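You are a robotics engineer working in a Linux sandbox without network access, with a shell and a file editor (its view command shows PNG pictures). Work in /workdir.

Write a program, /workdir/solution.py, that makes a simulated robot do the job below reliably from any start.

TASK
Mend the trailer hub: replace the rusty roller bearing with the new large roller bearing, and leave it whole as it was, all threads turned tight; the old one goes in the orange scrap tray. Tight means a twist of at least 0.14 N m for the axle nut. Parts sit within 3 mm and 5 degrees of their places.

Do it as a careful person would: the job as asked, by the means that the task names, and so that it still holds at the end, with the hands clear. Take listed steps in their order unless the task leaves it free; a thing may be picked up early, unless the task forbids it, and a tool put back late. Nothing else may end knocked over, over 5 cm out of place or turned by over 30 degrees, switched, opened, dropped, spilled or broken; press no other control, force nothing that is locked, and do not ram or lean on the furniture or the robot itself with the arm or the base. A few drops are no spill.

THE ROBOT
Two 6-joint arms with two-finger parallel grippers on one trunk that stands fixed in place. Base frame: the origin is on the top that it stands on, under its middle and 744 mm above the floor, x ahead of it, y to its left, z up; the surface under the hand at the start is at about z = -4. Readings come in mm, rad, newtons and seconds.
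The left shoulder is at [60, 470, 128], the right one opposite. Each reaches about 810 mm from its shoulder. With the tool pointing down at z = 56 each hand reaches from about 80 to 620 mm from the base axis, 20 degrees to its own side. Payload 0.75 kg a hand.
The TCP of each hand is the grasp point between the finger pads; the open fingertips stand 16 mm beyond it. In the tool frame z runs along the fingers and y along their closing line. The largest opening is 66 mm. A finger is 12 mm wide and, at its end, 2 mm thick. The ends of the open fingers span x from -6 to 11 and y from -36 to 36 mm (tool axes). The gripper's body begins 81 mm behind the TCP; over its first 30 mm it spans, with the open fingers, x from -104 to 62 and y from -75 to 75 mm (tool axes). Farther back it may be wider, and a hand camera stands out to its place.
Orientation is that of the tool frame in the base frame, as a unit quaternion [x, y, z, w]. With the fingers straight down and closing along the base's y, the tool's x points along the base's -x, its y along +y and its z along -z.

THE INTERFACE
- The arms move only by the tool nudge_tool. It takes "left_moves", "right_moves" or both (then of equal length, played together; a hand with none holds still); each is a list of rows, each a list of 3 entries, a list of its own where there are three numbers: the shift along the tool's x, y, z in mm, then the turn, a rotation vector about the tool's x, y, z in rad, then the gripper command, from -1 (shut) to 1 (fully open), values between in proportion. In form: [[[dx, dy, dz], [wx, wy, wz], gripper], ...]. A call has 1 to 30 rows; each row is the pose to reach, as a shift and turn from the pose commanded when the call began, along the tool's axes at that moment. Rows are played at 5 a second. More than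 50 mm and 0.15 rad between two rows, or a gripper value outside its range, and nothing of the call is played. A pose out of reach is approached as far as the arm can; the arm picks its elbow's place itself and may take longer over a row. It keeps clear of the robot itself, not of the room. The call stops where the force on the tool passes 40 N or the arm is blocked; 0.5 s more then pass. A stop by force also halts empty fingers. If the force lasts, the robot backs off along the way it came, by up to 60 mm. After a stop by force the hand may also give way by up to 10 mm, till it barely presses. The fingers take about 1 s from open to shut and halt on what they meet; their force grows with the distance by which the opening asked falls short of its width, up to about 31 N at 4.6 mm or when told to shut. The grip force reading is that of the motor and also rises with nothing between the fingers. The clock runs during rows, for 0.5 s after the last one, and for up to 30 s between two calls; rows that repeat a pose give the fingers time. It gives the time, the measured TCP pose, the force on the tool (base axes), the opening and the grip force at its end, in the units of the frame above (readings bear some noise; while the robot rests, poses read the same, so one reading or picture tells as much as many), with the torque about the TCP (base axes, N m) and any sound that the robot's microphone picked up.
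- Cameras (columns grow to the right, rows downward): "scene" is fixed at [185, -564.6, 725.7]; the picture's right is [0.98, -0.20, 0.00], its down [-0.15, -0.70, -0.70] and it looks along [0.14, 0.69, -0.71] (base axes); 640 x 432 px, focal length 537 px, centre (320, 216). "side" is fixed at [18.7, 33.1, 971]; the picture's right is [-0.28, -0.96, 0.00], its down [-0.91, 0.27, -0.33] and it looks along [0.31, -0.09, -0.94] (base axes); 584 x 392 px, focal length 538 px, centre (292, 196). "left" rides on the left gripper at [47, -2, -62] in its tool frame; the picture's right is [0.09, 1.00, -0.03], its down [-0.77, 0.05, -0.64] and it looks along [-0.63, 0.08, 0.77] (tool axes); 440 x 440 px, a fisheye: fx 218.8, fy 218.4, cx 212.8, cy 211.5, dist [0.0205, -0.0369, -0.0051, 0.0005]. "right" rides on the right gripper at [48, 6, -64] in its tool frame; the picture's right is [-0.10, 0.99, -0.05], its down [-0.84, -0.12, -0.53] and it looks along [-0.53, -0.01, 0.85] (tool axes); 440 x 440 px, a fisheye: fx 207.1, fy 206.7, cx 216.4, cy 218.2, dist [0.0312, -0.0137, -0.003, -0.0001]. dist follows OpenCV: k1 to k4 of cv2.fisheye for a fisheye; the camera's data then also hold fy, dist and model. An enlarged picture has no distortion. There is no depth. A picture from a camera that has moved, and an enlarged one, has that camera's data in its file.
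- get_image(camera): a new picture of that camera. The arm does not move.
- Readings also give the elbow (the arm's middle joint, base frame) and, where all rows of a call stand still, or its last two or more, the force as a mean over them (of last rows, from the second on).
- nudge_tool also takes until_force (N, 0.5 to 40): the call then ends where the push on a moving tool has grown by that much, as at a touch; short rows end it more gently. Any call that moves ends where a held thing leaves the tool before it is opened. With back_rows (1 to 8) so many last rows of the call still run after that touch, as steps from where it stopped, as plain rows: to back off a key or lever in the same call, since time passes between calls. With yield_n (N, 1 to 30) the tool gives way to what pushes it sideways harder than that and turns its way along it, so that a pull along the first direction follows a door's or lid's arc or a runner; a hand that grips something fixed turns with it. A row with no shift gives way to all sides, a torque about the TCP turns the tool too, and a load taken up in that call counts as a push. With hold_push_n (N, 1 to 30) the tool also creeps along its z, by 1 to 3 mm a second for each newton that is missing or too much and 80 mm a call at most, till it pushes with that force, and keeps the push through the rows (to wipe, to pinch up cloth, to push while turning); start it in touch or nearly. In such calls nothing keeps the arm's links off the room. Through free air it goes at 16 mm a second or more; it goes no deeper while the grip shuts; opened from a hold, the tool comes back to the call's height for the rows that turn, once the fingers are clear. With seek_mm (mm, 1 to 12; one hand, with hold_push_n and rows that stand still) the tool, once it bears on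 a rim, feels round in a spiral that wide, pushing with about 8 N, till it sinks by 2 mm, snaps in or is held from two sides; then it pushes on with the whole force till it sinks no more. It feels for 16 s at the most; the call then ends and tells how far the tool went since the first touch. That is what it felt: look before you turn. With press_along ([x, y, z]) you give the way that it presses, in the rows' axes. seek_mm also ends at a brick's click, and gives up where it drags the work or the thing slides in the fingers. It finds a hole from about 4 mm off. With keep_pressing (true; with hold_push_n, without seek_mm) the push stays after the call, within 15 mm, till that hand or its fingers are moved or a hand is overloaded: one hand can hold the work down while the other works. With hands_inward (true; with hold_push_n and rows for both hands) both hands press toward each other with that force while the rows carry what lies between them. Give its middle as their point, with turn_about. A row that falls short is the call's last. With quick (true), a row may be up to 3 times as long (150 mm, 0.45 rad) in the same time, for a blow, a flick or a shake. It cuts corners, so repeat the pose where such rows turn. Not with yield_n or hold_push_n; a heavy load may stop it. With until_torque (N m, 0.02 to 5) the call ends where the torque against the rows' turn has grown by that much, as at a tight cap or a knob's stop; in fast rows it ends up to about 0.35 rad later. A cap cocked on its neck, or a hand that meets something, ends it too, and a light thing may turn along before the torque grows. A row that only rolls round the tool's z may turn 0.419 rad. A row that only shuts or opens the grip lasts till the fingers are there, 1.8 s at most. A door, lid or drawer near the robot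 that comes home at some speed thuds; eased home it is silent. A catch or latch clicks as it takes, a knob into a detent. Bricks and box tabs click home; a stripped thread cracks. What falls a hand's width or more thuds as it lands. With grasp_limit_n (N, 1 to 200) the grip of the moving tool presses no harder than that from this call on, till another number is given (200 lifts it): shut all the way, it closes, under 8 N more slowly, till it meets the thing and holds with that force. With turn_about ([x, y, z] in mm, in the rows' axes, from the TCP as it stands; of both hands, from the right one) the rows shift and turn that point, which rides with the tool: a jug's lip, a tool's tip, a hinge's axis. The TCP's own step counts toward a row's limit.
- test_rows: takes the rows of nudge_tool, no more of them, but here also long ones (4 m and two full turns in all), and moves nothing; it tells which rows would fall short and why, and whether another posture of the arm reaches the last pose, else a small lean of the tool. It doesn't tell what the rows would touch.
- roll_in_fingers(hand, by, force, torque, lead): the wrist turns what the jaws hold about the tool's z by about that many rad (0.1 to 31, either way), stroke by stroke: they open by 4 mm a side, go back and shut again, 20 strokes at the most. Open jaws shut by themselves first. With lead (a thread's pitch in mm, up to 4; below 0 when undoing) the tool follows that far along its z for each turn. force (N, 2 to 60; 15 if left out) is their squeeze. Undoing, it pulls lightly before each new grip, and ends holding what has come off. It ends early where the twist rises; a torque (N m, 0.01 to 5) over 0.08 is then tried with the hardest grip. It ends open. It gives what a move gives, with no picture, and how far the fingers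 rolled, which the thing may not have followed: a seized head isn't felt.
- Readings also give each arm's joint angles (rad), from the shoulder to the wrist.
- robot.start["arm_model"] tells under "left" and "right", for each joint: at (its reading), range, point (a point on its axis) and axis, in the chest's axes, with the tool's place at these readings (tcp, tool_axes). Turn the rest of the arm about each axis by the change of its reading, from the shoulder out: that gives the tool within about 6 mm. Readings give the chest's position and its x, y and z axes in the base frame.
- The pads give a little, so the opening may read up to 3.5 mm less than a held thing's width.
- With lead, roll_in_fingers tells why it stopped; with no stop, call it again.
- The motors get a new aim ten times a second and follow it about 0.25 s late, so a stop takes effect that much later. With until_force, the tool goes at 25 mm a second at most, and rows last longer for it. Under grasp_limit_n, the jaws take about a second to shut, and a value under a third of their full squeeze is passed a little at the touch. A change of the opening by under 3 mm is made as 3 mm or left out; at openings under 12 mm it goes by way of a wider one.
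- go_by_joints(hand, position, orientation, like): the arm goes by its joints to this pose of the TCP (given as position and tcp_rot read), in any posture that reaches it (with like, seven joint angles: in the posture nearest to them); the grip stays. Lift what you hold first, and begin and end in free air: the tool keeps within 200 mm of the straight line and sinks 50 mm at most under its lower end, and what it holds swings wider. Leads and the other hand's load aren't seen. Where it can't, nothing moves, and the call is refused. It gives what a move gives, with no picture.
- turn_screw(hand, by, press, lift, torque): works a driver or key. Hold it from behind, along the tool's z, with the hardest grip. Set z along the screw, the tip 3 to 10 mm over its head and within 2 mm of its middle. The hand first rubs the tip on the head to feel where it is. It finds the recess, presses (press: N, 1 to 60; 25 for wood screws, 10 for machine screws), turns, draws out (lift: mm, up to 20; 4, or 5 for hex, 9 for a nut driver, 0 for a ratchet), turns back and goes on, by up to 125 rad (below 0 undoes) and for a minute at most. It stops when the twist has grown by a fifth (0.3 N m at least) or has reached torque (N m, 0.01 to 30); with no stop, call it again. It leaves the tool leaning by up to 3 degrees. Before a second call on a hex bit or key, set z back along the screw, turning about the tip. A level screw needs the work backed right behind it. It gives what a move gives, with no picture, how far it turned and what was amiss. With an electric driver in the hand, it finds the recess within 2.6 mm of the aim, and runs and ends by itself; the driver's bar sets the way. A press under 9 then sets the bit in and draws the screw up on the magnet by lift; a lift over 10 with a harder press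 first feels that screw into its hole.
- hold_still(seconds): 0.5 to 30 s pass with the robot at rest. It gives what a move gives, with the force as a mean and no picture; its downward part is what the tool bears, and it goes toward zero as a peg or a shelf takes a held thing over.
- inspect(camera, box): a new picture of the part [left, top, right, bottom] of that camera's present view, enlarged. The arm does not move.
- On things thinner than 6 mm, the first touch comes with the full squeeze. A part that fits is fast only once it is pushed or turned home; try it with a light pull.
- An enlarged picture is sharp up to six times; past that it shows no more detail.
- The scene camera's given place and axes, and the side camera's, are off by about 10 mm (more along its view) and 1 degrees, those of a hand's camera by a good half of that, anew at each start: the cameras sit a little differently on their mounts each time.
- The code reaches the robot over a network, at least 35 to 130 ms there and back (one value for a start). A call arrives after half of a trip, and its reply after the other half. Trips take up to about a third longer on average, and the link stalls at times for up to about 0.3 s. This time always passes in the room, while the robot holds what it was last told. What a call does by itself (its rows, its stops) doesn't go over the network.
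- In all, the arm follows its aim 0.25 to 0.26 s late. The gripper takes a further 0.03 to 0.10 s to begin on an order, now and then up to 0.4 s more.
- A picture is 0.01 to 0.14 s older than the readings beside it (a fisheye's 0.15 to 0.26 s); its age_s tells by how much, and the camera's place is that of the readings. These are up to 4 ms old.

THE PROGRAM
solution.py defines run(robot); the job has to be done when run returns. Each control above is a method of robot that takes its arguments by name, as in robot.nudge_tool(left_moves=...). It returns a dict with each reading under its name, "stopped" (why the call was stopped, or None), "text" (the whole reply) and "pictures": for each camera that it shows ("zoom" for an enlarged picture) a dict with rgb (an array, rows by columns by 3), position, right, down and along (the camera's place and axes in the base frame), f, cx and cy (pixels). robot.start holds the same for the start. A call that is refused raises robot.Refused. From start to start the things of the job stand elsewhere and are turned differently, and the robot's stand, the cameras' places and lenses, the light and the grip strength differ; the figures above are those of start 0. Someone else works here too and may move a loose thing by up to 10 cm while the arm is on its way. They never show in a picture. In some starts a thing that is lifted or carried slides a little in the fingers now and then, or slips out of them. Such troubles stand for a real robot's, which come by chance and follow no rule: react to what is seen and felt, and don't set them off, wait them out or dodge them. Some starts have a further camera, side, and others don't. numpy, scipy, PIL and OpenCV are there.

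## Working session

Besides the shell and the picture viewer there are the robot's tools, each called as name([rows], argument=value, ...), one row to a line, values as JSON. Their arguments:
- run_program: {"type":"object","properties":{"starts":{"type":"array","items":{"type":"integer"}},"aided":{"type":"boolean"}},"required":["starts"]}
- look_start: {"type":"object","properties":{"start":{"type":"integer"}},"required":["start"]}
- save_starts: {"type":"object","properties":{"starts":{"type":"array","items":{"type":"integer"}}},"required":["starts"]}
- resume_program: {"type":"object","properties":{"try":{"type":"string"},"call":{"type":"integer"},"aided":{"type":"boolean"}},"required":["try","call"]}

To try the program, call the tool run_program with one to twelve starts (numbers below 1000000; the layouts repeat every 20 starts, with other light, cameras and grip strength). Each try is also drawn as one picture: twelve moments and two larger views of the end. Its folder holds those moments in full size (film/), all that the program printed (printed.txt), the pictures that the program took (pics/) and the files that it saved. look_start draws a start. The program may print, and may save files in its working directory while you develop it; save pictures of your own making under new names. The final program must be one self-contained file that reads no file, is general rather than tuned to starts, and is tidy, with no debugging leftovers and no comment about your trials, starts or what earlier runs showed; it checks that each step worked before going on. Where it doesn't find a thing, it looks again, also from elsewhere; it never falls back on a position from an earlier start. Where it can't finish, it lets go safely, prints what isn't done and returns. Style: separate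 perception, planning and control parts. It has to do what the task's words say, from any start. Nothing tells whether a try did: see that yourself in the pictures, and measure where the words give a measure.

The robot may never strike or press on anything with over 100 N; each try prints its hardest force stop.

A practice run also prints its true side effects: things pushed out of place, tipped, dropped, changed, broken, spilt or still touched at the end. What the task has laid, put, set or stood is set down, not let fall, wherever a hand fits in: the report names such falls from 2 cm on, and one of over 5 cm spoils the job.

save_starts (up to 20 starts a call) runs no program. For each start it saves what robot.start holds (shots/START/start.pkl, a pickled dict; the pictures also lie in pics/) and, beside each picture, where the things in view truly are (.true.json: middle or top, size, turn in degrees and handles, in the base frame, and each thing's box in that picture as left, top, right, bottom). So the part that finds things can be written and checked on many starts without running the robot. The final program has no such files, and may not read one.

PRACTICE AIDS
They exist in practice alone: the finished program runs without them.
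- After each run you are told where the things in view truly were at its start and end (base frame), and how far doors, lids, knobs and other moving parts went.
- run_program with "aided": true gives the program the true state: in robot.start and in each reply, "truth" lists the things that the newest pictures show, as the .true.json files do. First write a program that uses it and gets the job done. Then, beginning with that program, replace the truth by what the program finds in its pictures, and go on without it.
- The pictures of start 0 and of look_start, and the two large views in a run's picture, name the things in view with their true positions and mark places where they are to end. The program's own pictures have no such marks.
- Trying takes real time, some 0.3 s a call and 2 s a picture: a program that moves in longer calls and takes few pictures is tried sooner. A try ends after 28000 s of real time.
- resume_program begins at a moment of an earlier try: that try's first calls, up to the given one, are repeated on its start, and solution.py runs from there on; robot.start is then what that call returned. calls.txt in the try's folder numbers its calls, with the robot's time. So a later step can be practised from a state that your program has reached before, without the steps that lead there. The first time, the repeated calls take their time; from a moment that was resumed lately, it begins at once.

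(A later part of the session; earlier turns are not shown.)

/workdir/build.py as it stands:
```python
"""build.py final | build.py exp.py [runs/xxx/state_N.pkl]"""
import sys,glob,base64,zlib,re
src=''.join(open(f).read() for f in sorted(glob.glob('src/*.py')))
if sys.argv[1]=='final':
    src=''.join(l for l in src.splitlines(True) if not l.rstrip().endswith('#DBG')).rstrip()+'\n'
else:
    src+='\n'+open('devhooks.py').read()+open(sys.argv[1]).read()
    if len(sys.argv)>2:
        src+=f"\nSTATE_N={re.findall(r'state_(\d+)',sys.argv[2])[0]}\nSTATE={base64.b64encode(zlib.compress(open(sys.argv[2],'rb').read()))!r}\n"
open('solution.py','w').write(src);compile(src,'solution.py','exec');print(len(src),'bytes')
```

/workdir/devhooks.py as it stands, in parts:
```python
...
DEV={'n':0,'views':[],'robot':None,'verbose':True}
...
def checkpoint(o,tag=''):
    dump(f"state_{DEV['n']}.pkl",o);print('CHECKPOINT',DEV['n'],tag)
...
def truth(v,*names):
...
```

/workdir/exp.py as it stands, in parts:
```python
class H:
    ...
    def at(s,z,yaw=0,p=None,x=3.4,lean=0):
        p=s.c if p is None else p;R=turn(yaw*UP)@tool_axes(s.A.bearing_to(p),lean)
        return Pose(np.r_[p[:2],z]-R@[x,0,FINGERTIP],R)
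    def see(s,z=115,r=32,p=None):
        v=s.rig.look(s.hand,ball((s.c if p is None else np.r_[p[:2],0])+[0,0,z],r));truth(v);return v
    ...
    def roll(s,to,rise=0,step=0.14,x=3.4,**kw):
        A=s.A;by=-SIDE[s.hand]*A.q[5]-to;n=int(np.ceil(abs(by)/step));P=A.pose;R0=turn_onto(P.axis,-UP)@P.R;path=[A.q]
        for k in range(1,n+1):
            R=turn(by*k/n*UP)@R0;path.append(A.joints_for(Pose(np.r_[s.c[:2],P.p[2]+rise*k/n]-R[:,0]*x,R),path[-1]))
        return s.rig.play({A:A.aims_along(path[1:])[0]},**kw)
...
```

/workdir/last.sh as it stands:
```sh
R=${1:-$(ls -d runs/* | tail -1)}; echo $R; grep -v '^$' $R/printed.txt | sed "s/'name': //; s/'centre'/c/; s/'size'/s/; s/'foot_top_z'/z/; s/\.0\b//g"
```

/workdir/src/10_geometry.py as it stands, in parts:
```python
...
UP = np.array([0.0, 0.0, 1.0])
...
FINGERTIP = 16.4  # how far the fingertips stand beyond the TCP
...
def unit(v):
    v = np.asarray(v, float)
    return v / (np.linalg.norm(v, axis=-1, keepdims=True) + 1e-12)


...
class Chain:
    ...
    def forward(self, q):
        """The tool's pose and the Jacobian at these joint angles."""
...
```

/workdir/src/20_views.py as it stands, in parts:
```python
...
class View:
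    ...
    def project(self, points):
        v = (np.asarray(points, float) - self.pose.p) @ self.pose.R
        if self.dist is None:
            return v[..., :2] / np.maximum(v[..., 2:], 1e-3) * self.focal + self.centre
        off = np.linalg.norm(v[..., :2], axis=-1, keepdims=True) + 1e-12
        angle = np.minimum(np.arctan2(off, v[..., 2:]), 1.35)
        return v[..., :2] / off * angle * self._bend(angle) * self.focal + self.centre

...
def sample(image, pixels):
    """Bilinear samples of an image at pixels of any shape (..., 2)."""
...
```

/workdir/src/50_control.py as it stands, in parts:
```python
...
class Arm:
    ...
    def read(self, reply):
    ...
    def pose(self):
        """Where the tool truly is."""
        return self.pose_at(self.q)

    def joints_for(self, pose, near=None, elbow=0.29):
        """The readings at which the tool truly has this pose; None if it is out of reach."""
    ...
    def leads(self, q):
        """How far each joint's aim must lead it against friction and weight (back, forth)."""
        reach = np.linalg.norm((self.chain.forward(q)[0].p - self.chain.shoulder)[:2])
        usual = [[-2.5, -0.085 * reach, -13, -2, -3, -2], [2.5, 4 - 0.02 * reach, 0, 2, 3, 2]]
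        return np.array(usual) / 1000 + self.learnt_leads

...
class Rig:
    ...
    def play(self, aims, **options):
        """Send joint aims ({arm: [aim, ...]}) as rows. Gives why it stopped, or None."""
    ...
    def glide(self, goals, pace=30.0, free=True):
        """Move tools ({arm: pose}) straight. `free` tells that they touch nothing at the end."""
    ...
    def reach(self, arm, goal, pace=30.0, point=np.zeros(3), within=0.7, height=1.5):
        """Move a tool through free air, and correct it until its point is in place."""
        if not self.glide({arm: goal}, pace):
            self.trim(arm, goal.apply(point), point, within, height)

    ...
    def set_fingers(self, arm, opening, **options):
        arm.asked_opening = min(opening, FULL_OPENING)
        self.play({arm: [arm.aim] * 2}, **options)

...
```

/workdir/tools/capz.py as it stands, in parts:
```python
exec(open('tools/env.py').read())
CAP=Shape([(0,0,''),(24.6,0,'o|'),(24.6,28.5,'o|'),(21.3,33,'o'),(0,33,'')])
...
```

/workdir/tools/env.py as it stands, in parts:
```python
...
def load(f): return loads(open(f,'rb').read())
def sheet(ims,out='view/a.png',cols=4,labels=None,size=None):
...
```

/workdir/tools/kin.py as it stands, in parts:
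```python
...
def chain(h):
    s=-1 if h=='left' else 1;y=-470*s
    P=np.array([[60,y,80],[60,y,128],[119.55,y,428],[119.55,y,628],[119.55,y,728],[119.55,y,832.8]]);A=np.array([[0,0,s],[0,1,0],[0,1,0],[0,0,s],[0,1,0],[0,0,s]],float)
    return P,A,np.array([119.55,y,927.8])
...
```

resume_program(try="021_start1", call=105, aided=true)

```text
start 1: the program ran to its end; ended at 146 s after 23 calls; force stops 0; side effects: hb cap is still touched; picture: runs/034_start1/film.png
truly, at the start (base frame, mm): large roller bearing middle [334.0, -152.0, 4.0], turned 0.0 degrees; trailer hub middle [372.0, 106.0, 66.0], turned -97.0 degrees; dust cap middle [372.0, 106.0, 111.0], turned -97.0 degrees; scrap top [409.0, 323.0, 0.0], turned -84.0 degrees; orange scrap tray middle [409.0, 323.0, 10.0], turned -84.0 degrees; orange blade fuse middle [199.0, -275.0, 21.0], turned -110.0 degrees; green blade fuse middle [241.0, -290.0, 21.0], turned -110.0 degrees; orange blade fuse middle [283.0, -305.0, 21.0], turned -110.0 degrees; blue blade fuse middle [325.0, -320.0, 21.0], turned -110.0 degrees; trailer hub leaflet middle [591.0, 67.0, 125.0], turned -96.0 degrees; fuse stand middle [251.0, -327.0, 6.0], turned -110.0 degrees; green blade fuse middle [178.0, -334.0, 21.0], turned -110.0 degrees; yellow blade fuse middle [220.0, -349.0, 21.0], turned -110.0 degrees; red blade fuse middle [262.0, -364.0, 21.0], turned -110.0 degrees; yellow blade fuse middle [304.0, -379.0, 21.0], turned -110.0 degrees
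truly, at the end (base frame, mm): large roller bearing middle [334.0, -152.0, 4.0], turned 0.0 degrees; trailer hub middle [372.0, 106.0, 66.0], turned -97.0 degrees; dust cap middle [372.0, 106.0, 112.0], turned -88.0 degrees; scrap top [409.0, 323.0, 0.0], turned -84.0 degrees; green blade fuse middle [178.0, -334.0, 21.0], turned -110.0 degrees; yellow blade fuse middle [220.0, -349.0, 21.0], turned -110.0 degrees; orange blade fuse middle [199.0, -275.0, 21.0], turned -110.0 degrees; green blade fuse middle [241.0, -290.0, 21.0], turned -110.0 degrees; red blade fuse middle [262.0, -364.0, 21.0], turned -110.0 degrees; orange blade fuse middle [283.0, -305.0, 21.0], turned -110.0 degrees; trailer hub leaflet middle [591.0, 67.0, 125.0], turned -96.0 degrees; fuse stand middle [251.0, -327.0, 6.0], turned -110.0 degrees; yellow blade fuse middle [304.0, -379.0, 21.0], turned -110.0 degrees; blue blade fuse middle [325.0, -320.0, 21.0], turned -110.0 degrees; orange scrap tray middle [409.0, 323.0, 10.0], turned -84.0 degrees; fuse block leaflet middle [499.0, -601.0, 125.0], turned -106.0 degrees
```

```bash
cd /workdir && bash last.sh
```

```text
runs/034_start1
  [106] 123 l nudge3 p=[374.6 105.9 126.6] ax=[-0.3  0.2] q6=-0.05 F=[-5  6 -2] Tz=-0.01 w=66.1 g=0 
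     trim 1 miss [0.1 0.1 0.2]
  [108] 126.5 l nudge11 p=[373.3 103.7 125.6] ax=[0.1 0. ] q6=-1.49 F=[ 4 -3  0] Tz=-0.01 w=66.1 g=0.1 
  [109] 127.9 l nudge2 p=[371.7 105.  125.1] ax=[-0.2  0.5] q6=-1.49 F=[ 2 -2  1] Tz=0.07 w=47.8 g=32.7 {'heard': 'pop'}
  [110] 129.1 l nudge3 p=[371.7 104.7 125.4] ax=[-0.2  0.4] q6=-1.49 F=[ -4   6 -16] Tz=0.04 w=47.8 g=32 
   TRUTH large [334,-152] z[-4,12] y0 t0 | hub [372,106] z[39,92] y-97 t0 | cap [372,106] z[95,128] y-96 t0
  [113] 131.4 l nudge3 p=[371.6 104.6 126.4] ax=[0.6 1.2] q6=-1.48 F=[ -4   4 -20] Tz=0.04 w=47.6 g=32.8 
  [114] 132.6 l nudge3 p=[372.  104.8 126.9] ax=[-1.2 -0.4] q6=-1.50 F=[-5  5 -7] Tz=-0.05 w=47.6 g=32 
  [115] 133.8 l nudge3 p=[372.3 104.4 127.7] ax=[-1.3  1.2] q6=-1.50 F=[-10  11 -23] Tz=-0.04 w=47.6 g=32.6 
  [116] 134.9 l nudge3 p=[371.3 104.6 128.8] ax=[ 0.6 -0.4] q6=-1.49 F=[-3  1 -2] Tz=0.11 w=47.3 g=32 
   TRUTH cap [372,106] z[95,128] y-92 t0
  [119] 137.5 l nudge3 p=[370.9 104.2 130.1] ax=[2.3 2. ] q6=-1.47 F=[ -7   9 -23] Tz=-0.1 w=47 g=30.9 
  [120] 138.7 l nudge3 p=[371.6 104.5 130.7] ax=[-2.  -1.5] q6=-1.52 F=[-5  5 -2] Tz=0.1 w=46.7 g=29.8 
  [121] 139.8 l nudge3 p=[371.7 103.9 130.8] ax=[-2.3  1.9] q6=-1.50 F=[-11  12 -23] Tz=0.07 w=46.7 g=29.8 
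  [122] 141 l nudge3 p=[371.  104.7 129.7] ax=[ 1.8 -1.8] q6=-1.50 F=[ 1 -2  1] Tz=-0.04 w=47 g=29.8 {'heard': 'snap'}
   TRUTH cap [372,106] z[95,129] y-89 t1
  [125] 143.4 l nudge3 p=[371.1 104.  130.7] ax=[2.2 2.1] q6=-1.46 F=[ -8  11 -26] Tz=0.06 w=46.7 g=28.8 {'heard': 'pop'}
  [126] 144.6 l nudge3 p=[371.8 104.6 131.2] ax=[-2.1 -1.5] q6=-1.52 F=[ -6   7 -14] Tz=0.03 w=46.7 g=29.4 
   TRUTH cap [372,106] z[95,129] y-88 t0
..........
```

```bash
cd /workdir && cat exph.py - > exp.py <<'E'
def experiment(robot,rig):
    h=H(rig,'left',[374.1,107,0]);A=h.A
    rig.reach(A,h.at(108),4);h.roll(-2.69);rig.set_fingers(A,0)
    K=np.array([43,350,250,78,37,10.4]);z0=A.pose.p[2]
    for k in range(1,30):
        q=A.joints_for(h.at(z0-FINGERTIP,2.69-k*0.14));J=A.chain.forward(q+A.offsets)[1]
        a=q+A.leads(q).mean(0)+J[2]/1000/K*18
        st=rig.play({A:[(A.aim+a)/2,a]})
        if k%4==0: h.see()
        if st or A.pose.p[2]>z0+8 or abs(A.torque[2])>0.8: h.see();return
E
python3 build.py exp.py runs/021_start1/state_105.pkl
```

```text
44217 bytes
```

resume_program(try="021_start1", call=105, aided=true)

```text
start 1: the program ran to its end; ended at 167 s after 47 calls; force stops 0; side effects: hb cap is still touched; picture: runs/035_start1/film.png
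truly, at the start (base frame, mm): large roller bearing middle [334.0, -152.0, 4.0], turned 0.0 degrees; trailer hub middle [372.0, 106.0, 66.0], turned -97.0 degrees; dust cap middle [372.0, 106.0, 111.0], turned -97.0 degrees; scrap top [409.0, 323.0, 0.0], turned -84.0 degrees; orange scrap tray middle [409.0, 323.0, 10.0], turned -84.0 degrees; orange blade fuse middle [199.0, -275.0, 21.0], turned -110.0 degrees; green blade fuse middle [241.0, -290.0, 21.0], turned -110.0 degrees; orange blade fuse middle [283.0, -305.0, 21.0], turned -110.0 degrees; blue blade fuse middle [325.0, -320.0, 21.0], turned -110.0 degrees; trailer hub leaflet middle [591.0, 67.0, 125.0], turned -96.0 degrees; fuse stand middle [251.0, -327.0, 6.0], turned -110.0 degrees; green blade fuse middle [178.0, -334.0, 21.0], turned -110.0 degrees; yellow blade fuse middle [220.0, -349.0, 21.0], turned -110.0 degrees; red blade fuse middle [262.0, -364.0, 21.0], turned -110.0 degrees; yellow blade fuse middle [304.0, -379.0, 21.0], turned -110.0 degrees
truly, at the end (base frame, mm): large roller bearing middle [334.0, -152.0, 4.0], turned 0.0 degrees; trailer hub middle [372.0, 106.0, 66.0], turned -97.0 degrees; dust cap middle [372.0, 106.0, 111.0], turned 40.0 degrees; scrap top [409.0, 323.0, 0.0], turned -84.0 degrees; green blade fuse middle [178.0, -334.0, 21.0], turned -110.0 degrees; yellow blade fuse middle [220.0, -349.0, 21.0], turned -110.0 degrees; orange blade fuse middle [199.0, -275.0, 21.0], turned -110.0 degrees; green blade fuse middle [241.0, -290.0, 21.0], turned -110.0 degrees; red blade fuse middle [262.0, -364.0, 21.0], turned -110.0 degrees; orange blade fuse middle [283.0, -305.0, 21.0], turned -110.0 degrees; trailer hub leaflet middle [591.0, 67.0, 125.0], turned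 -96.0 degrees; fuse stand middle [251.0, -327.0, 6.0], turned -110.0 degrees; yellow blade fuse middle [304.0, -379.0, 21.0], turned -110.0 degrees; blue blade fuse middle [325.0, -320.0, 21.0], turned -110.0 degrees; orange scrap tray middle [409.0, 323.0, 10.0], turned -84.0 degrees; fuse block leaflet middle [499.0, -601.0, 125.0], turned -106.0 degrees
```

```bash
cd /workdir && bash last.sh
```

```text
runs/035_start1
  [106] 123.2 l nudge4 p=[374.9 105.2 124.9] ax=[-0.2  0.1] q6=-0.05 F=[-5  6 -2] Tz=-0.02 w=66.1 g=0 
     trim 1 miss [ 0.4 -0.5 -0.1]
  [108] 128.5 l nudge20 p=[373.7 109.7 123.1] ax=[-0.2 -0. ] q6=2.68 F=[ 5 -4  0] Tz=-0.03 w=66.1 g=0.1 
  [109] 129.9 l nudge2 p=[373.3 109.6 123.1] ax=[-0.2 -0.2] q6=2.68 F=[ 8 -7  0] Tz=0 w=47.8 g=33.1 {'heard': 'pop'}
  [110] 130.9 l nudge2 p=[373.5 109.7 124. ] ax=[-0. -0.] q6=2.51 F=[ -4   3 -22] Tz=0.05 w=47.8 g=32.7 
  [111] 131.8 l nudge2 p=[374.  109.5 124.7] ax=[ 0.1 -0. ] q6=2.37 F=[ -4   4 -18] Tz=0.13 w=47.6 g=31.1 {'heard': 'snap'}
  [112] 132.8 l nudge2 p=[373.9 109.  125.2] ax=[ 0.1 -0.1] q6=2.23 F=[ -5   4 -22] Tz=0.05 w=46.7 g=29.1 {'heard': 'pop'}
  [113] 133.7 l nudge2 p=[374.1 108.9 125.4] ax=[ 0.  -0.1] q6=2.08 F=[ -4   4 -23] Tz=0.06 w=46.7 g=29.2 
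   TRUTH large [334,-152] z[-4,12] y0 t0 | hub [372,106] z[39,92] y-97 t0 | cap [372,106] z[95,128] y-124 t0
  [116] 135.9 l nudge2 p=[374.7 109.  126. ] ax=[ 0.1 -0.1] q6=1.94 F=[ -3   2 -22] Tz=0.07 w=46.7 g=29.6 
  [117] 136.9 l nudge2 p=[374.8 108.7 126.2] ax=[ 0.2 -0.1] q6=1.81 F=[ -5   5 -16] Tz=0.01 w=46.7 g=30.1 
  [118] 137.9 l nudge2 p=[374.9 108.8 126.4] ax=[ 0.1 -0.2] q6=1.66 F=[ -4   3 -18] Tz=0.04 w=46.7 g=28.7 
  [119] 138.8 l nudge2 p=[375.2 108.5 126.5] ax=[ 0.2 -0.2] q6=1.52 F=[ -8   7 -17] Tz=0.02 w=46.7 g=28.8 
   TRUTH cap [372,106] z[95,128] y-155 t0
  [122] 141 l nudge2 p=[375.2 108.3 126.7] ax=[ 0.2 -0.2] q6=1.38 F=[ -8   6 -20] Tz=0.08 w=46.7 g=29.2 
  [123] 142 l nudge2 p=[375.7 108.1 126.5] ax=[ 0.1 -0.1] q6=1.24 F=[ -8   9 -21] Tz=0.06 w=46.7 g=29.1 
  [124] 142.9 l nudge2 p=[375.7 107.8 126.9] ax=[ 0.2 -0.1] q6=1.13 F=[ -7   6 -16] Tz=0.28 w=46.7 g=28.6 {'heard': 'snap'}
  [125] 143.9 l nudge2 p=[375.8 107.7 127.3] ax=[ 0.  -0.1] q6=0.99 F=[-12  11 -18] Tz=0.37 w=46.7 g=28.9 
   TRUTH cap [372,106] z[95,128] y175 t0
  [128] 146.1 l nudge2 p=[375.9 107.4 127.9] ax=[0.1 0. ] q6=0.83 F=[-11  13 -19] Tz=0.01 w=46.7 g=28.9 {'heard': 'pop'}
  [129] 147 l nudge2 p=[376.  107.1 128.2] ax=[ 0.1 -0.1] q6=0.71 F=[-11  11 -18] Tz=0.51 w=46.7 g=29.3 {'heard': 'snap'}
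  [130] 148 l nudge2 p=[376.  106.7 128.6] ax=[ 0.2 -0.1] q6=0.55 F=[ -8   8 -17] Tz=0.02 w=46.7 g=29.4 {'heard': 'pop'}
  [131] 149 l nudge2 p=[375.7 106.4 128.5] ax=[ 0.2 -0.1] q6=0.41 F=[ -8   9 -19] Tz=0.05 w=46.7 g=29.2 
   TRUTH cap [372,106] z[95,128] y145 t0
  [134] 151.2 l nudge2 p=[375.7 106.1 128.4] ax=[ 0.1 -0.1] q6=0.27 F=[ -9  10 -19] Tz=0.04 w=46.7 g=29.4 {'heard': 'snap'}
  [135] 152.2 l nudge2 p=[375.7 106.  128.4] ax=[ 0.1 -0.1] q6=0.13 F=[ -8   9 -15] Tz=0.07 w=46.7 g=29.5 {'heard': 'pop'}
  [136] 153.2 l nudge2 p=[375.3 105.5 128.3] ax=[ 0.1 -0. ] q6=-0.00 F=[ -9   9 -19] Tz=0.07 w=46.7 g=29.5 
  [137] 154.2 l nudge2 p=[375.2 105.2 128.4] ax=[ 0.  -0.1] q6=-0.15 F=[-10  11 -12] Tz=0.07 w=46.7 g=28.8 
   TRUTH cap [372,106] z[95,128] y112 t0
  [140] 156.3 l nudge2 p=[374.9 105.1 128.4] ax=[-0.  -0.1] q6=-0.29 F=[-10  12 -14] Tz=0.03 w=46.7 g=29.4 
  [141] 157.3 l nudge2 p=[374.4 104.9 128.7] ax=[-0. -0.] q6=-0.43 F=[ -8  10 -12] Tz=0.05 w=46.7 g=29.9 
  [142] 158.3 l nudge2 p=[374.3 104.8 128.8] ax=[-0.1 -0.1] q6=-0.57 F=[-10  11 -14] Tz=0.05 w=46.7 g=28.9 
  [143] 159.2 l nudge2 p=[374.  104.9 128.7] ax=[-0.1 -0. ] q6=-0.71 F=[ -7   7 -12] Tz=0.04 w=46.7 g=29.4 
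   TRUTH cap [372,106] z[95,128] y80 t0
  [146] 161.4 l nudge2 p=[373.5 104.7 128.6] ax=[-0.1  0.1] q6=-0.84 F=[ -8  10 -11] Tz=0.04 w=46.7 g=29.2 
  [147] 162.4 l nudge2 p=[373.3 104.9 128.5] ax=[-0.1  0.2] q6=-0.98 F=[-7  7 -9] Tz=0.07 w=46.7 g=29.5 
  [148] 163.3 l nudge2 p=[373.2 104.9 128.4] ax=[-0.   0.3] q6=-1.12 F=[-5  5 -1] Tz=0.05 w=46.7 g=29.5 
  [149] 164.3 l nudge2 p=[373.  104.9 128.4] ax=[-0.   0.3] q6=-1.26 F=[-12  12  -8] Tz=0.06 w=46.7 g=29.7 
   TRUTH cap [372,106] z[95,128] y48 t0
  [152] 166.5 l nudge2 p=[372.8 105.1 128.4] ax=[-0.1  0.4] q6=-1.40 F=[-9 10 -8] Tz=0.07 w=46.7 g=29.4 
..........
```

```bash
cd /workdir && cat exph.py - > exp.py <<'E'
def experiment(robot,rig):
    h=H(rig,'left',[374.1,107,0]);A=h.A
    K=np.array([43,350,250,78,37,10.4])
    for lim,F,n in ((6,10,3),(12,18,3),(20,25,3),(200,28,1),(200,36,1)):
        print('limit',lim,F,n);DEV['verbose']=0
        rig.set_fingers(A,62);rig.reach(A,h.at(108,0.05),4);DEV['verbose']=1;rig.set_fingers(A,0,grasp_limit_n=lim);rig.set_fingers(A,0);z0=A.pose.p[2]
        J=A.chain.forward(A.q+A.offsets)[1];a0=A.q+A.leads(A.q).mean(0);a=a0+J[2]/1000/K*F
        st=rig.play({A:[A.aim+(a-A.aim)*k for k in np.arange(1,n+1)/n]});print('      ',[l for l in DEV['last']['text'].split('\n') if 'hear' in l])
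        v=h.see()
        if truth(v,'dust cap')['centre'][2]>115: return
        rig.play({A:[A.q+A.leads(A.q).mean(0)]})
E
python3 build.py exp.py runs/021_start1/state_105.pkl
```

```text
44471 bytes
```

resume_program(try="021_start1", call=105, aided=true)

```text
start 1: the program ran to its end; ended at 176 s after 56 calls; force stops 1, the hardest at 40 N; side effects: hb cap is still touched; picture: runs/036_start1/film.png
truly, at the start (base frame, mm): large roller bearing middle [334.0, -152.0, 4.0], turned 0.0 degrees; trailer hub middle [372.0, 106.0, 66.0], turned -97.0 degrees; dust cap middle [372.0, 106.0, 111.0], turned -97.0 degrees; scrap top [409.0, 323.0, 0.0], turned -84.0 degrees; orange scrap tray middle [409.0, 323.0, 10.0], turned -84.0 degrees; orange blade fuse middle [199.0, -275.0, 21.0], turned -110.0 degrees; green blade fuse middle [241.0, -290.0, 21.0], turned -110.0 degrees; orange blade fuse middle [283.0, -305.0, 21.0], turned -110.0 degrees; blue blade fuse middle [325.0, -320.0, 21.0], turned -110.0 degrees; trailer hub leaflet middle [591.0, 67.0, 125.0], turned -96.0 degrees; fuse stand middle [251.0, -327.0, 6.0], turned -110.0 degrees; green blade fuse middle [178.0, -334.0, 21.0], turned -110.0 degrees; yellow blade fuse middle [220.0, -349.0, 21.0], turned -110.0 degrees; red blade fuse middle [262.0, -364.0, 21.0], turned -110.0 degrees; yellow blade fuse middle [304.0, -379.0, 21.0], turned -110.0 degrees
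truly, at the end (base frame, mm): large roller bearing middle [334.0, -152.0, 4.0], turned 0.0 degrees; trailer hub middle [372.0, 106.0, 66.0], turned -97.0 degrees; dust cap middle [372.0, 106.0, 112.0], turned -91.0 degrees; scrap top [409.0, 323.0, 0.0], turned -84.0 degrees; green blade fuse middle [178.0, -334.0, 21.0], turned -110.0 degrees; yellow blade fuse middle [220.0, -349.0, 21.0], turned -110.0 degrees; orange blade fuse middle [199.0, -275.0, 21.0], turned -110.0 degrees; green blade fuse middle [241.0, -290.0, 21.0], turned -110.0 degrees; red blade fuse middle [262.0, -364.0, 21.0], turned -110.0 degrees; trailer hub leaflet middle [591.0, 67.0, 125.0], turned -96.0 degrees; orange blade fuse middle [283.0, -305.0, 21.0], turned -110.0 degrees; fuse stand middle [251.0, -327.0, 6.0], turned -110.0 degrees; yellow blade fuse middle [304.0, -379.0, 21.0], turned -110.0 degrees; blue blade fuse middle [325.0, -320.0, 21.0], turned -110.0 degrees; orange scrap tray middle [409.0, 323.0, 10.0], turned -84.0 degrees; fuse block leaflet middle [499.0, -601.0, 125.0], turned -106.0 degrees
```

```bash
cd /workdir && bash last.sh
```

```text
runs/036_start1
limit 6 10 3
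  [114] 130.8 l nudge2 p=[376.4 104.6 124.3] ax=[-0.2  0.3] q6=0.00 F=[-4  4 -1] Tz=-0.03 w=48.4 g=3.5 
  [115] 131.7 l nudge2 p=[376.4 104.5 124.3] ax=[-0.2  0.3] q6=0.00 F=[-1  2 -1] Tz=-0.04 w=48.1 g=4.1 
  [116] 132.9 l nudge3 p=[376.5 104.7 125.6] ax=[-0.2  0.3] q6=-0.00 F=[ 0  0 -4] Tz=-0.06 w=48.4 g=4.7 
       []
   TRUTH large [334,-152] z[-4,12] y0 t0 | hub [372,106] z[39,92] y-97 t0 | cap [372,106] z[94,128] y-97 t0
  [119] 134.9 l nudge1 p=[376.6 104.6 125.7] ax=[-0.2  0.3] q6=-0.00 F=[ 0 -1 -1] Tz=0.05 w=48.1 g=4.2 
limit 12 18 3
  [122] 139 l nudge2 p=[376.3 105.  123.9] ax=[-0.1  0.1] q6=0.00 F=[ 2 -1  1] Tz=-0.02 w=47.8 g=9.9 
  [123] 139.9 l nudge2 p=[376.3 105.1 123.9] ax=[-0.1  0.1] q6=0.00 F=[ 5 -5  1] Tz=0 w=47.8 g=9.6 {'heard': 'pop'}
  [124] 141.7 l nudge3 p=[377.  104.2 125.9] ax=[ 0.1 -0. ] q6=0.00 F=[ -4   6 -16] Tz=0 w=47.3 g=10 
       []
   TRUTH cap [372,106] z[95,128] y-91 t0
  [127] 144.2 l nudge1 p=[377.1 104.2 127.3] ax=[-0.  -0.1] q6=0.00 F=[ 1 -1  2] Tz=0.02 w=47 g=9.8 
limit 20 25 3
  [128] 145.4 l nudge2 p=[377.  104.2 127.3] ax=[-0.  -0.1] q6=0.00 F=[ 0 -1  0] Tz=0.02 w=62.1 g=0 {'heard': 'snap'}
  [135] 152.3 l nudge2 p=[377.9 103.5 125.4] ax=[ 0.3 -0.3] q6=-0.00 F=[3 0 5] Tz=-0.04 w=46.7 g=18.2 
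  [136] 153.3 l nudge2 p=[377.9 103.5 125.4] ax=[ 0.3 -0.3] q6=-0.00 F=[2 0 6] Tz=-0.04 w=46.7 g=18.1 
  [137] 154.4 l nudge3 p=[378.  103.2 125.5] ax=[ 0.4 -0.3] q6=0.00 F=[ -8   8 -15] Tz=-0.05 w=46.7 g=18.5 {'heard': 'pop'}
       ['heard: pop']
  [140] 156.4 l nudge1 p=[378.  103.2 126.1] ax=[ 0.5 -0.2] q6=0.00 F=[ 4 -3  5] Tz=0.03 w=46.7 g=18.5 {'heard': 'pop'}
limit 200 28 1
  [141] 157.6 l nudge2 p=[377.7 103.1 126.1] ax=[ 0.5 -0.2] q6=0.00 F=[ 4 -4  2] Tz=0.03 w=61.8 g=0.1 {'heard': 'snap'}
  [148] 164.5 l nudge2 p=[375.8 105.4 123.3] ax=[-0.3  0.1] q6=0.00 F=[ 1 -1  0] Tz=0 w=46.4 g=32.9 
  [149] 165.5 l nudge2 p=[375.9 105.4 123.4] ax=[-0.2  0.1] q6=0.00 F=[ 0 -2  0] Tz=-0.03 w=46.4 g=32.6 
  [150] 166.2 l nudge1 p=[375.8 105.3 123.4] ax=[-0.3  0.2] q6=0.00 F=[ -9   9 -32] Tz=0.02 w=46.4 g=33 {'heard': 'pop'}
       ['heard: pop']
   TRUTH cap [372,106] z[96,129] y-91 t0
  [153] 168.2 l nudge1 p=[376.  105.2 123.4] ax=[-0.4  0.3] q6=0.00 F=[-6  6 -6] Tz=0.04 w=46.4 g=33.2 
limit 200 36 1
  [156] 171.5 l nudge2 p=[377.2 104.1 123.9] ax=[0. 0.] q6=-0.00 F=[ 6 -5  1] Tz=0.01 w=46.4 g=33.1 
  [157] 172.4 l nudge2 p=[377.2 104.  124.1] ax=[ 0.1 -0. ] q6=-0.00 F=[ 2 -2  1] Tz=0.03 w=46.4 g=33 
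  [158] 173.6 l nudge1 p=[377.1 104.1 124.3] ax=[-0.1  0. ] q6=-0.00 F=[-4  2  0] Tz=0.02 w=46.4 g=32.6 {'stopped': 'the force on the tool passed its limit at 40 N (the readings are from '}
       []
  [161] 175.6 l nudge1 p=[377.3 103.9 124.2] ax=[-0.   0.1] q6=-0.00 F=[-4  2 -1] Tz=-0.05 w=46.4 g=33.2 
..........
```

```bash
cd /workdir && cat exph.py - > exp.py <<'E'
def experiment(robot,rig):
    h=H(rig,'left',[374.1,107,0]);A=h.A
    K=np.array([43,350,250,78,37,10.4]);z=108
    for k in range(9):
        DEV['verbose']=0
        rig.set_fingers(A,62);h.roll(2.62);rig.reach(A,h.at(z,-2.62),4);rig.set_fingers(A,0);DEV['verbose']=1
        h.roll(-2.62,1.65,until_torque=0.3);z+=1.65;z0=A.pose.p[2]
        J=A.chain.forward(A.q+A.offsets)[1];a0=A.q+A.leads(A.q).mean(0);a=a0+J[2]/1000/K*16
        rig.play({A:[(A.aim+a)/2,a]});h.see()
        if A.pose.p[2]>z0+7: break
        rig.play({A:[a0]})
    checkpoint(rig)
    rig.glide({A:h.at(160,2.62)},5);h.roll(0);h.see(130,60)
    rig.glide({A:h.at(160,0,[330,200])});h.see(120,30)
E
python3 build.py exp.py runs/021_start1/state_105.pkl
```

```text
44401 bytes
```

resume_program(try="021_start1", call=105, aided=true)

```text
start 1: the program ran to its end; ended at 252 s after 98 calls; force stops 0; side effects: hb cap is still touched; hb nut was turned back after it was tightened; picture: runs/037_start1/film.png
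truly, at the start (base frame, mm): large roller bearing middle [334.0, -152.0, 4.0], turned 0.0 degrees; trailer hub middle [372.0, 106.0, 66.0], turned -97.0 degrees; dust cap middle [372.0, 106.0, 111.0], turned -97.0 degrees; scrap top [409.0, 323.0, 0.0], turned -84.0 degrees; orange scrap tray middle [409.0, 323.0, 10.0], turned -84.0 degrees; orange blade fuse middle [199.0, -275.0, 21.0], turned -110.0 degrees; green blade fuse middle [241.0, -290.0, 21.0], turned -110.0 degrees; orange blade fuse middle [283.0, -305.0, 21.0], turned -110.0 degrees; blue blade fuse middle [325.0, -320.0, 21.0], turned -110.0 degrees; trailer hub leaflet middle [591.0, 67.0, 125.0], turned -96.0 degrees; fuse stand middle [251.0, -327.0, 6.0], turned -110.0 degrees; green blade fuse middle [178.0, -334.0, 21.0], turned -110.0 degrees; yellow blade fuse middle [220.0, -349.0, 21.0], turned -110.0 degrees; red blade fuse middle [262.0, -364.0, 21.0], turned -110.0 degrees; yellow blade fuse middle [304.0, -379.0, 21.0], turned -110.0 degrees
truly, at the end (base frame, mm): large roller bearing middle [334.0, -152.0, 4.0], turned 0.0 degrees; trailer hub middle [372.0, 106.0, 66.0], turned -97.0 degrees; small roller bearing middle [372.0, 106.0, 94.0], turned -97.0 degrees; axle washer middle [373.0, 106.0, 105.0], turned -96.0 degrees; axle nut middle [372.0, 106.0, 120.0], turned -26.0 degrees; dust cap middle [329.0, 200.0, 167.0], turned -58.0 degrees; scrap top [409.0, 323.0, 0.0], turned -84.0 degrees; green blade fuse middle [178.0, -334.0, 21.0], turned -110.0 degrees; yellow blade fuse middle [220.0, -349.0, 21.0], turned -110.0 degrees; orange blade fuse middle [199.0, -275.0, 21.0], turned -110.0 degrees; green blade fuse middle [241.0, -290.0, 21.0], turned -110.0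 degrees; red blade fuse middle [262.0, -364.0, 21.0], turned -110.0 degrees; orange blade fuse middle [283.0, -305.0, 21.0], turned -110.0 degrees; fuse stand middle [251.0, -327.0, 6.0], turned -110.0 degrees; orange scrap tray middle [409.0, 323.0, 10.0], turned -84.0 degrees; yellow blade fuse middle [304.0, -379.0, 21.0], turned -110.0 degrees
```

```bash
cd /workdir && bash last.sh | grep -v 'nudge1 \|nudge30'
```

```text
runs/037_start1
  [112] 132.6 l nudge2 p=[368.9 109.1 124.8] ax=[-0.3  0.2] q6=-2.66 F=[ -5   4 -20] Tz=0.04 w=47 g=33.1 
   TRUTH large [334,-152] z[-4,12] y0 t0 | hub [372,106] z[39,92] y-97 t0 | cap [372,106] z[95,128] y-97 t0
  [116] 135.8 l nudge2 p=[369.8 108.1 126.1] ax=[ 0.1 -0.2] q6=-2.66 F=[ 3 -4 -1] Tz=0.03 w=61.8 g=0 {'heard': 'snap'}
  [123] 142.1 l nudge2 p=[370.  108.4 125.3] ax=[ 0.  -0.1] q6=-2.67 F=[ -4   4 -21] Tz=-0.02 w=46.7 g=32.8 
   TRUTH cap [372,106] z[95,128] y-96 t0
  [127] 145.2 l nudge2 p=[370.1 108.5 125.9] ax=[ 0.1 -0.1] q6=-2.67 F=[ 0  1 -3] Tz=0.01 w=61.5 g=0.1 {'heard': 'snap'}
  [144] 160 l nudge2 p=[370.4 108.3 128.3] ax=[-0. -0.] q6=-2.66 F=[ -4   4 -15] Tz=0 w=46.7 g=32.5 
  [148] 163.2 l nudge2 p=[369.9 108.8 128.4] ax=[-0.   0.1] q6=-2.66 F=[-1  0 -3] Tz=-0.02 w=61.5 g=0.1 {'heard': 'snap'}
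  [153] 168 l nudge2 p=[371.2 108.  130.4] ax=[ 0.3 -0.1] q6=-2.66 F=[ -5   6 -19] Tz=0.03 w=46.4 g=33 
   TRUTH cap [372,106] z[96,129] y-95 t0
  [166] 186 l nudge8 p=[373.3 110.7 131.6] ax=[-0.1 -0.2] q6=2.60 F=[ 6 -6  0] Tz=-0.03 w=46.4 g=32.4 
  [167] 187 l nudge2 p=[373.3 110.6 131.6] ax=[-0.2 -0.2] q6=2.59 F=[ -5   6 -26] Tz=0.07 w=46.4 g=33.2 
   TRUTH cap [372,106] z[97,131] y-153 t0
  [179] 212.1 l nudge8 p=[373.4 109.6 134.3] ax=[ 0.  -0.5] q6=2.60 F=[ 8 -9 -4] Tz=-0.01 w=46.4 g=32.4 
  [180] 213 l nudge2 p=[373.5 109.5 134.5] ax=[ 0.  -0.5] q6=2.60 F=[ -6   6 -27] Tz=0.05 w=46.4 g=32.8 
   TRUTH cap [372,106] z[99,133] y149 t0
  [193] 239.5 l nudge8 p=[374.5 110.  141.9] ax=[ 0.7 -1.1] q6=2.60 F=[ 5 -6  1] Tz=0 w=46.7 g=32.7 
  [194] 240.6 l nudge2 p=[375.9 107.9 156.4] ax=[ 2.  -2.7] q6=2.59 F=[ 1 -1 -2] Tz=0.01 w=46.7 g=32.8 
   TRUTH cap [376,102] z[124,164] y90 t6
CHECKPOINT 196 
  [197] 243.5 l nudge6 p=[373.4 111.4 185.4] ax=[ 0.9 -1.1] q6=2.57 F=[-5  6 -3] Tz=0.01 w=46.7 g=33.2 
  [198] 247.9 l nudge19 p=[376.9 105.4 190.8] ax=[ 0.5 -0.3] q6=0.01 F=[-4  6 -2] Tz=0 w=46.7 g=32.9 
   TRUTH small [372,106] z[86,103] y-97 t0 | washer [373,106] z[103,108] y-96 t0 | cap [373,107] z[158,194] y-59 t2
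  [201] 250.9 l nudge6 p=[333.5 198.1 181.7] ax=[ 0.7 -0.8] q6=-0.06 F=[ 4 -4  1] Tz=-0.02 w=46.7 g=32.4 
   TRUTH nut [372,106] z[114,126] y-26 t0 | cap [329,200] z[149,184] y-58 t2
..........
```

```bash
cd /workdir && bash last.sh | grep 'nudge30' | cut -c1-170; bash last.sh runs/016_start3 | grep -v TRUTH | head -20 | cut -c1-140
```

```text
  [111] 131.6 l nudge30 p=[368.8 109.3 124.4] ax=[-0.1  0.4] q6=-2.65 F=[-2  2  8] Tz=0.04 w=47.3 g=33.3 {'stopped': 'the torque grew by the amount asked', 'heard': 'pop'
  [122] 141.2 l nudge30 p=[370.  108.5 125.3] ax=[ 0.1 -0.1] q6=-2.66 F=[-1  2  0] Tz=0.04 w=46.7 g=32.8 {'stopped': 'the torque grew by the amount asked', 'heard': 'pop'
  [143] 159.1 l nudge30 p=[370.4 108.4 128. ] ax=[-0.1  0.1] q6=-2.65 F=[0 0 2] Tz=0.09 w=46.7 g=33.1 {'stopped': 'the torque grew by the amount asked', 'heard': 'pop'}
  [152] 167 l nudge30 p=[371.2 108.1 130.4] ax=[ 0.4 -0. ] q6=-2.65 F=[-2  2 -1] Tz=0.02 w=46.4 g=33.5 {'stopped': 'the torque grew by the amount asked', 'heard': 'pop'}
  [165] 183.8 l nudge30 p=[376.4 109.5 131.2] ax=[-0.2 -0.1] q6=1.48 F=[ 4 -6  1] Tz=-0.02 w=46.4 g=32.7 
  [178] 209.9 l nudge30 p=[375.7 108.5 134.1] ax=[-0.4 -0. ] q6=1.48 F=[ 6 -7 -4] Tz=-0.01 w=46.4 g=32.5 
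  [192] 237.3 l nudge30 p=[377.  108.4 140.7] ax=[ 0.5 -0.8] q6=1.48 F=[ 5 -6  2] Tz=0 w=46.7 g=33.1 
runs/016_start3
  [114] 144.9 r nudge3 p=[333.9 -76.6 133.2] ax=[ 0.1 -0.3] q6=0.01 F=[6 7 1] Tz=-0.02 w=66 g=0 
  [115] 149.6 r nudge20 p=[334.  -78.  133.5] ax=[ 0.2 -0. ] q6=2.70 F=[ 4  5 -1] Tz=0 w=66 g=0.1 
  [116] 151.2 r nudge2 p=[333.4 -77.6 133.6] ax=[0.  0.1] q6=2.71 F=[1 3 0] Tz=-0.11 w=49.4 g=33.1 
  [117] 157.9 r nudge30 p=[333.  -76.5 135.9] ax=[0.1 0.4] q6=-1.45 F=[ 0  2 -4] Tz=-0.03 w=49.4 g=32.3 {'heard': 'pop'}
  [118] 160.3 r nudge9 p=[332.9 -77.1 136.3] ax=[0.1 0.1] q6=-2.70 F=[ 1  2 -2] Tz=-0.02 w=49.4 g=33.1 
  [119] 161.9 r nudge5 p=[333.1 -77.  136.7] ax=[-0.2 -0.5] q6=-2.70 F=[-5 -5 -8] Tz=0.02 w=49.4 g=33 
  [121] 162.9 r nudge1 p=[332.9 -77.3 136.6] ax=[-0.2 -0.1] q6=-2.70 F=[4 7 2] Tz=-0.07 w=49.4 g=33.1 
  [122] 164.2 r nudge2 p=[332.9 -77.1 136.6] ax=[-0.2  0.1] q6=-2.70 F=[3 4 0] Tz=-0.02 w=62.4 g=0.1 
  [123] 170.8 r nudge30 p=[332.9 -78.4 136.7] ax=[-0.   0.1] q6=1.45 F=[ 2  1 -1] Tz=-0.01 w=62.4 g=0 
  [124] 173.3 r nudge9 p=[332.8 -78.1 136.7] ax=[-0.   0.2] q6=2.70 F=[ 2  1 -1] Tz=-0.02 w=62.4 g=0 
  [125] 175 r nudge2 p=[333.1 -78.5 136.8] ax=[0.  0.2] q6=2.71 F=[5 5 0] Tz=0.03 w=48.2 g=32.5 
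  [126] 181.7 r nudge30 p=[332.5 -76.  138.4] ax=[-0.   0.7] q6=-1.44 F=[ 1  3 -5] Tz=-0.02 w=48.2 g=32.7 
  [127] 184.1 r nudge9 p=[332.3 -77.6 138.6] ax=[-0.1  0.3] q6=-2.70 F=[ 1  1 -2] Tz=-0.04 w=48.2 g=33.2 
  [128] 185.8 r nudge5 p=[332.6 -77.5 139.1] ax=[-0.4 -0.6] q6=-2.70 F=[-5 -9 -8] Tz=0.04 w=48.2 g=33.1 
  [130] 186.7 r nudge1 p=[332.3 -77.6 139. ] ax=[-0.1 -0.1] q6=-2.70 F=[4 5 1] Tz=-0.01 w=48.2 g=33.4 
  [131] 188 r nudge2 p=[332.9 -76.8 140.3] ax=[0.3 0.4] q6=-2.70 F=[6 8 2] Tz=0.03 w=62.4 g=0.1 
  [132] 194.7 r nudge30 p=[332.2 -77.  139.8] ax=[0.2 0.3] q6=1.46 F=[ 1  2 -2] Tz=0.04 w=62.4 g=0 
  [133] 197.2 r nudge9 p=[331.2 -76.9 139.7] ax=[0.2 0.1] q6=2.70 F=[2 2 0] Tz=0.04 w=62.4 g=0.2 
  [134] 198.9 r nudge2 p=[333.1 -78.  139.4] ax=[0.4 0.1] q6=2.71 F=[4 3 0] Tz=0.01 w=49.4 g=33.2 
```

```bash
cd /workdir && cat > tools/section.py <<'E'
exec(open('tools/env.py').read())
s=1.035;T=-3.0
def section(v,c,z0,z1,r,k=8):
    d=unit((v.pose.p-np.r_[c,0])*[1,1,0]);e=np.cross(UP,d)
    a,z=np.meshgrid(np.arange(-r*k,r*k)/k,z1-np.arange((z1-z0)*k)/k)
    im=sample(v.rgb,v.project(np.r_[c,T]+s*(a[...,None]*e+z[...,None]*UP))).copy()
    for zz in range(z0,z1):
        y=int((z1-zz)*k)
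        if zz%5==0: cv2.line(im,(0,y),(12,y),(255,0,0));cv2.putText(im,str(zz),(14,y+4),0,.4,(255,0,0));im[y-1,::6]=(255,0,0)
    for aa in range(-r+1,r):
        if aa%5==0: im[::6,(aa+r)*k]=(255,0,0)
    return im
V=load('runs/025_start3/views.pkl');W=load('runs/030_start3/views.pkl');U=load('runs/024_start3/views.pkl')
c=[333.2,-76.6];print(V[4].pose.p)
sheet([section(V[4],c,95,140,22,10),section(W[3],c,95,140,22,10),section(V[5],c,20,65,25,10),section(U[11],c,40,130,50,5),section(V[3],c,0,150,70,3),section(W[0],c,115,160,22,10)],cols=3)
E
python3 tools/section.py
```

```text
[279.82 179.28 123.2 ]
```

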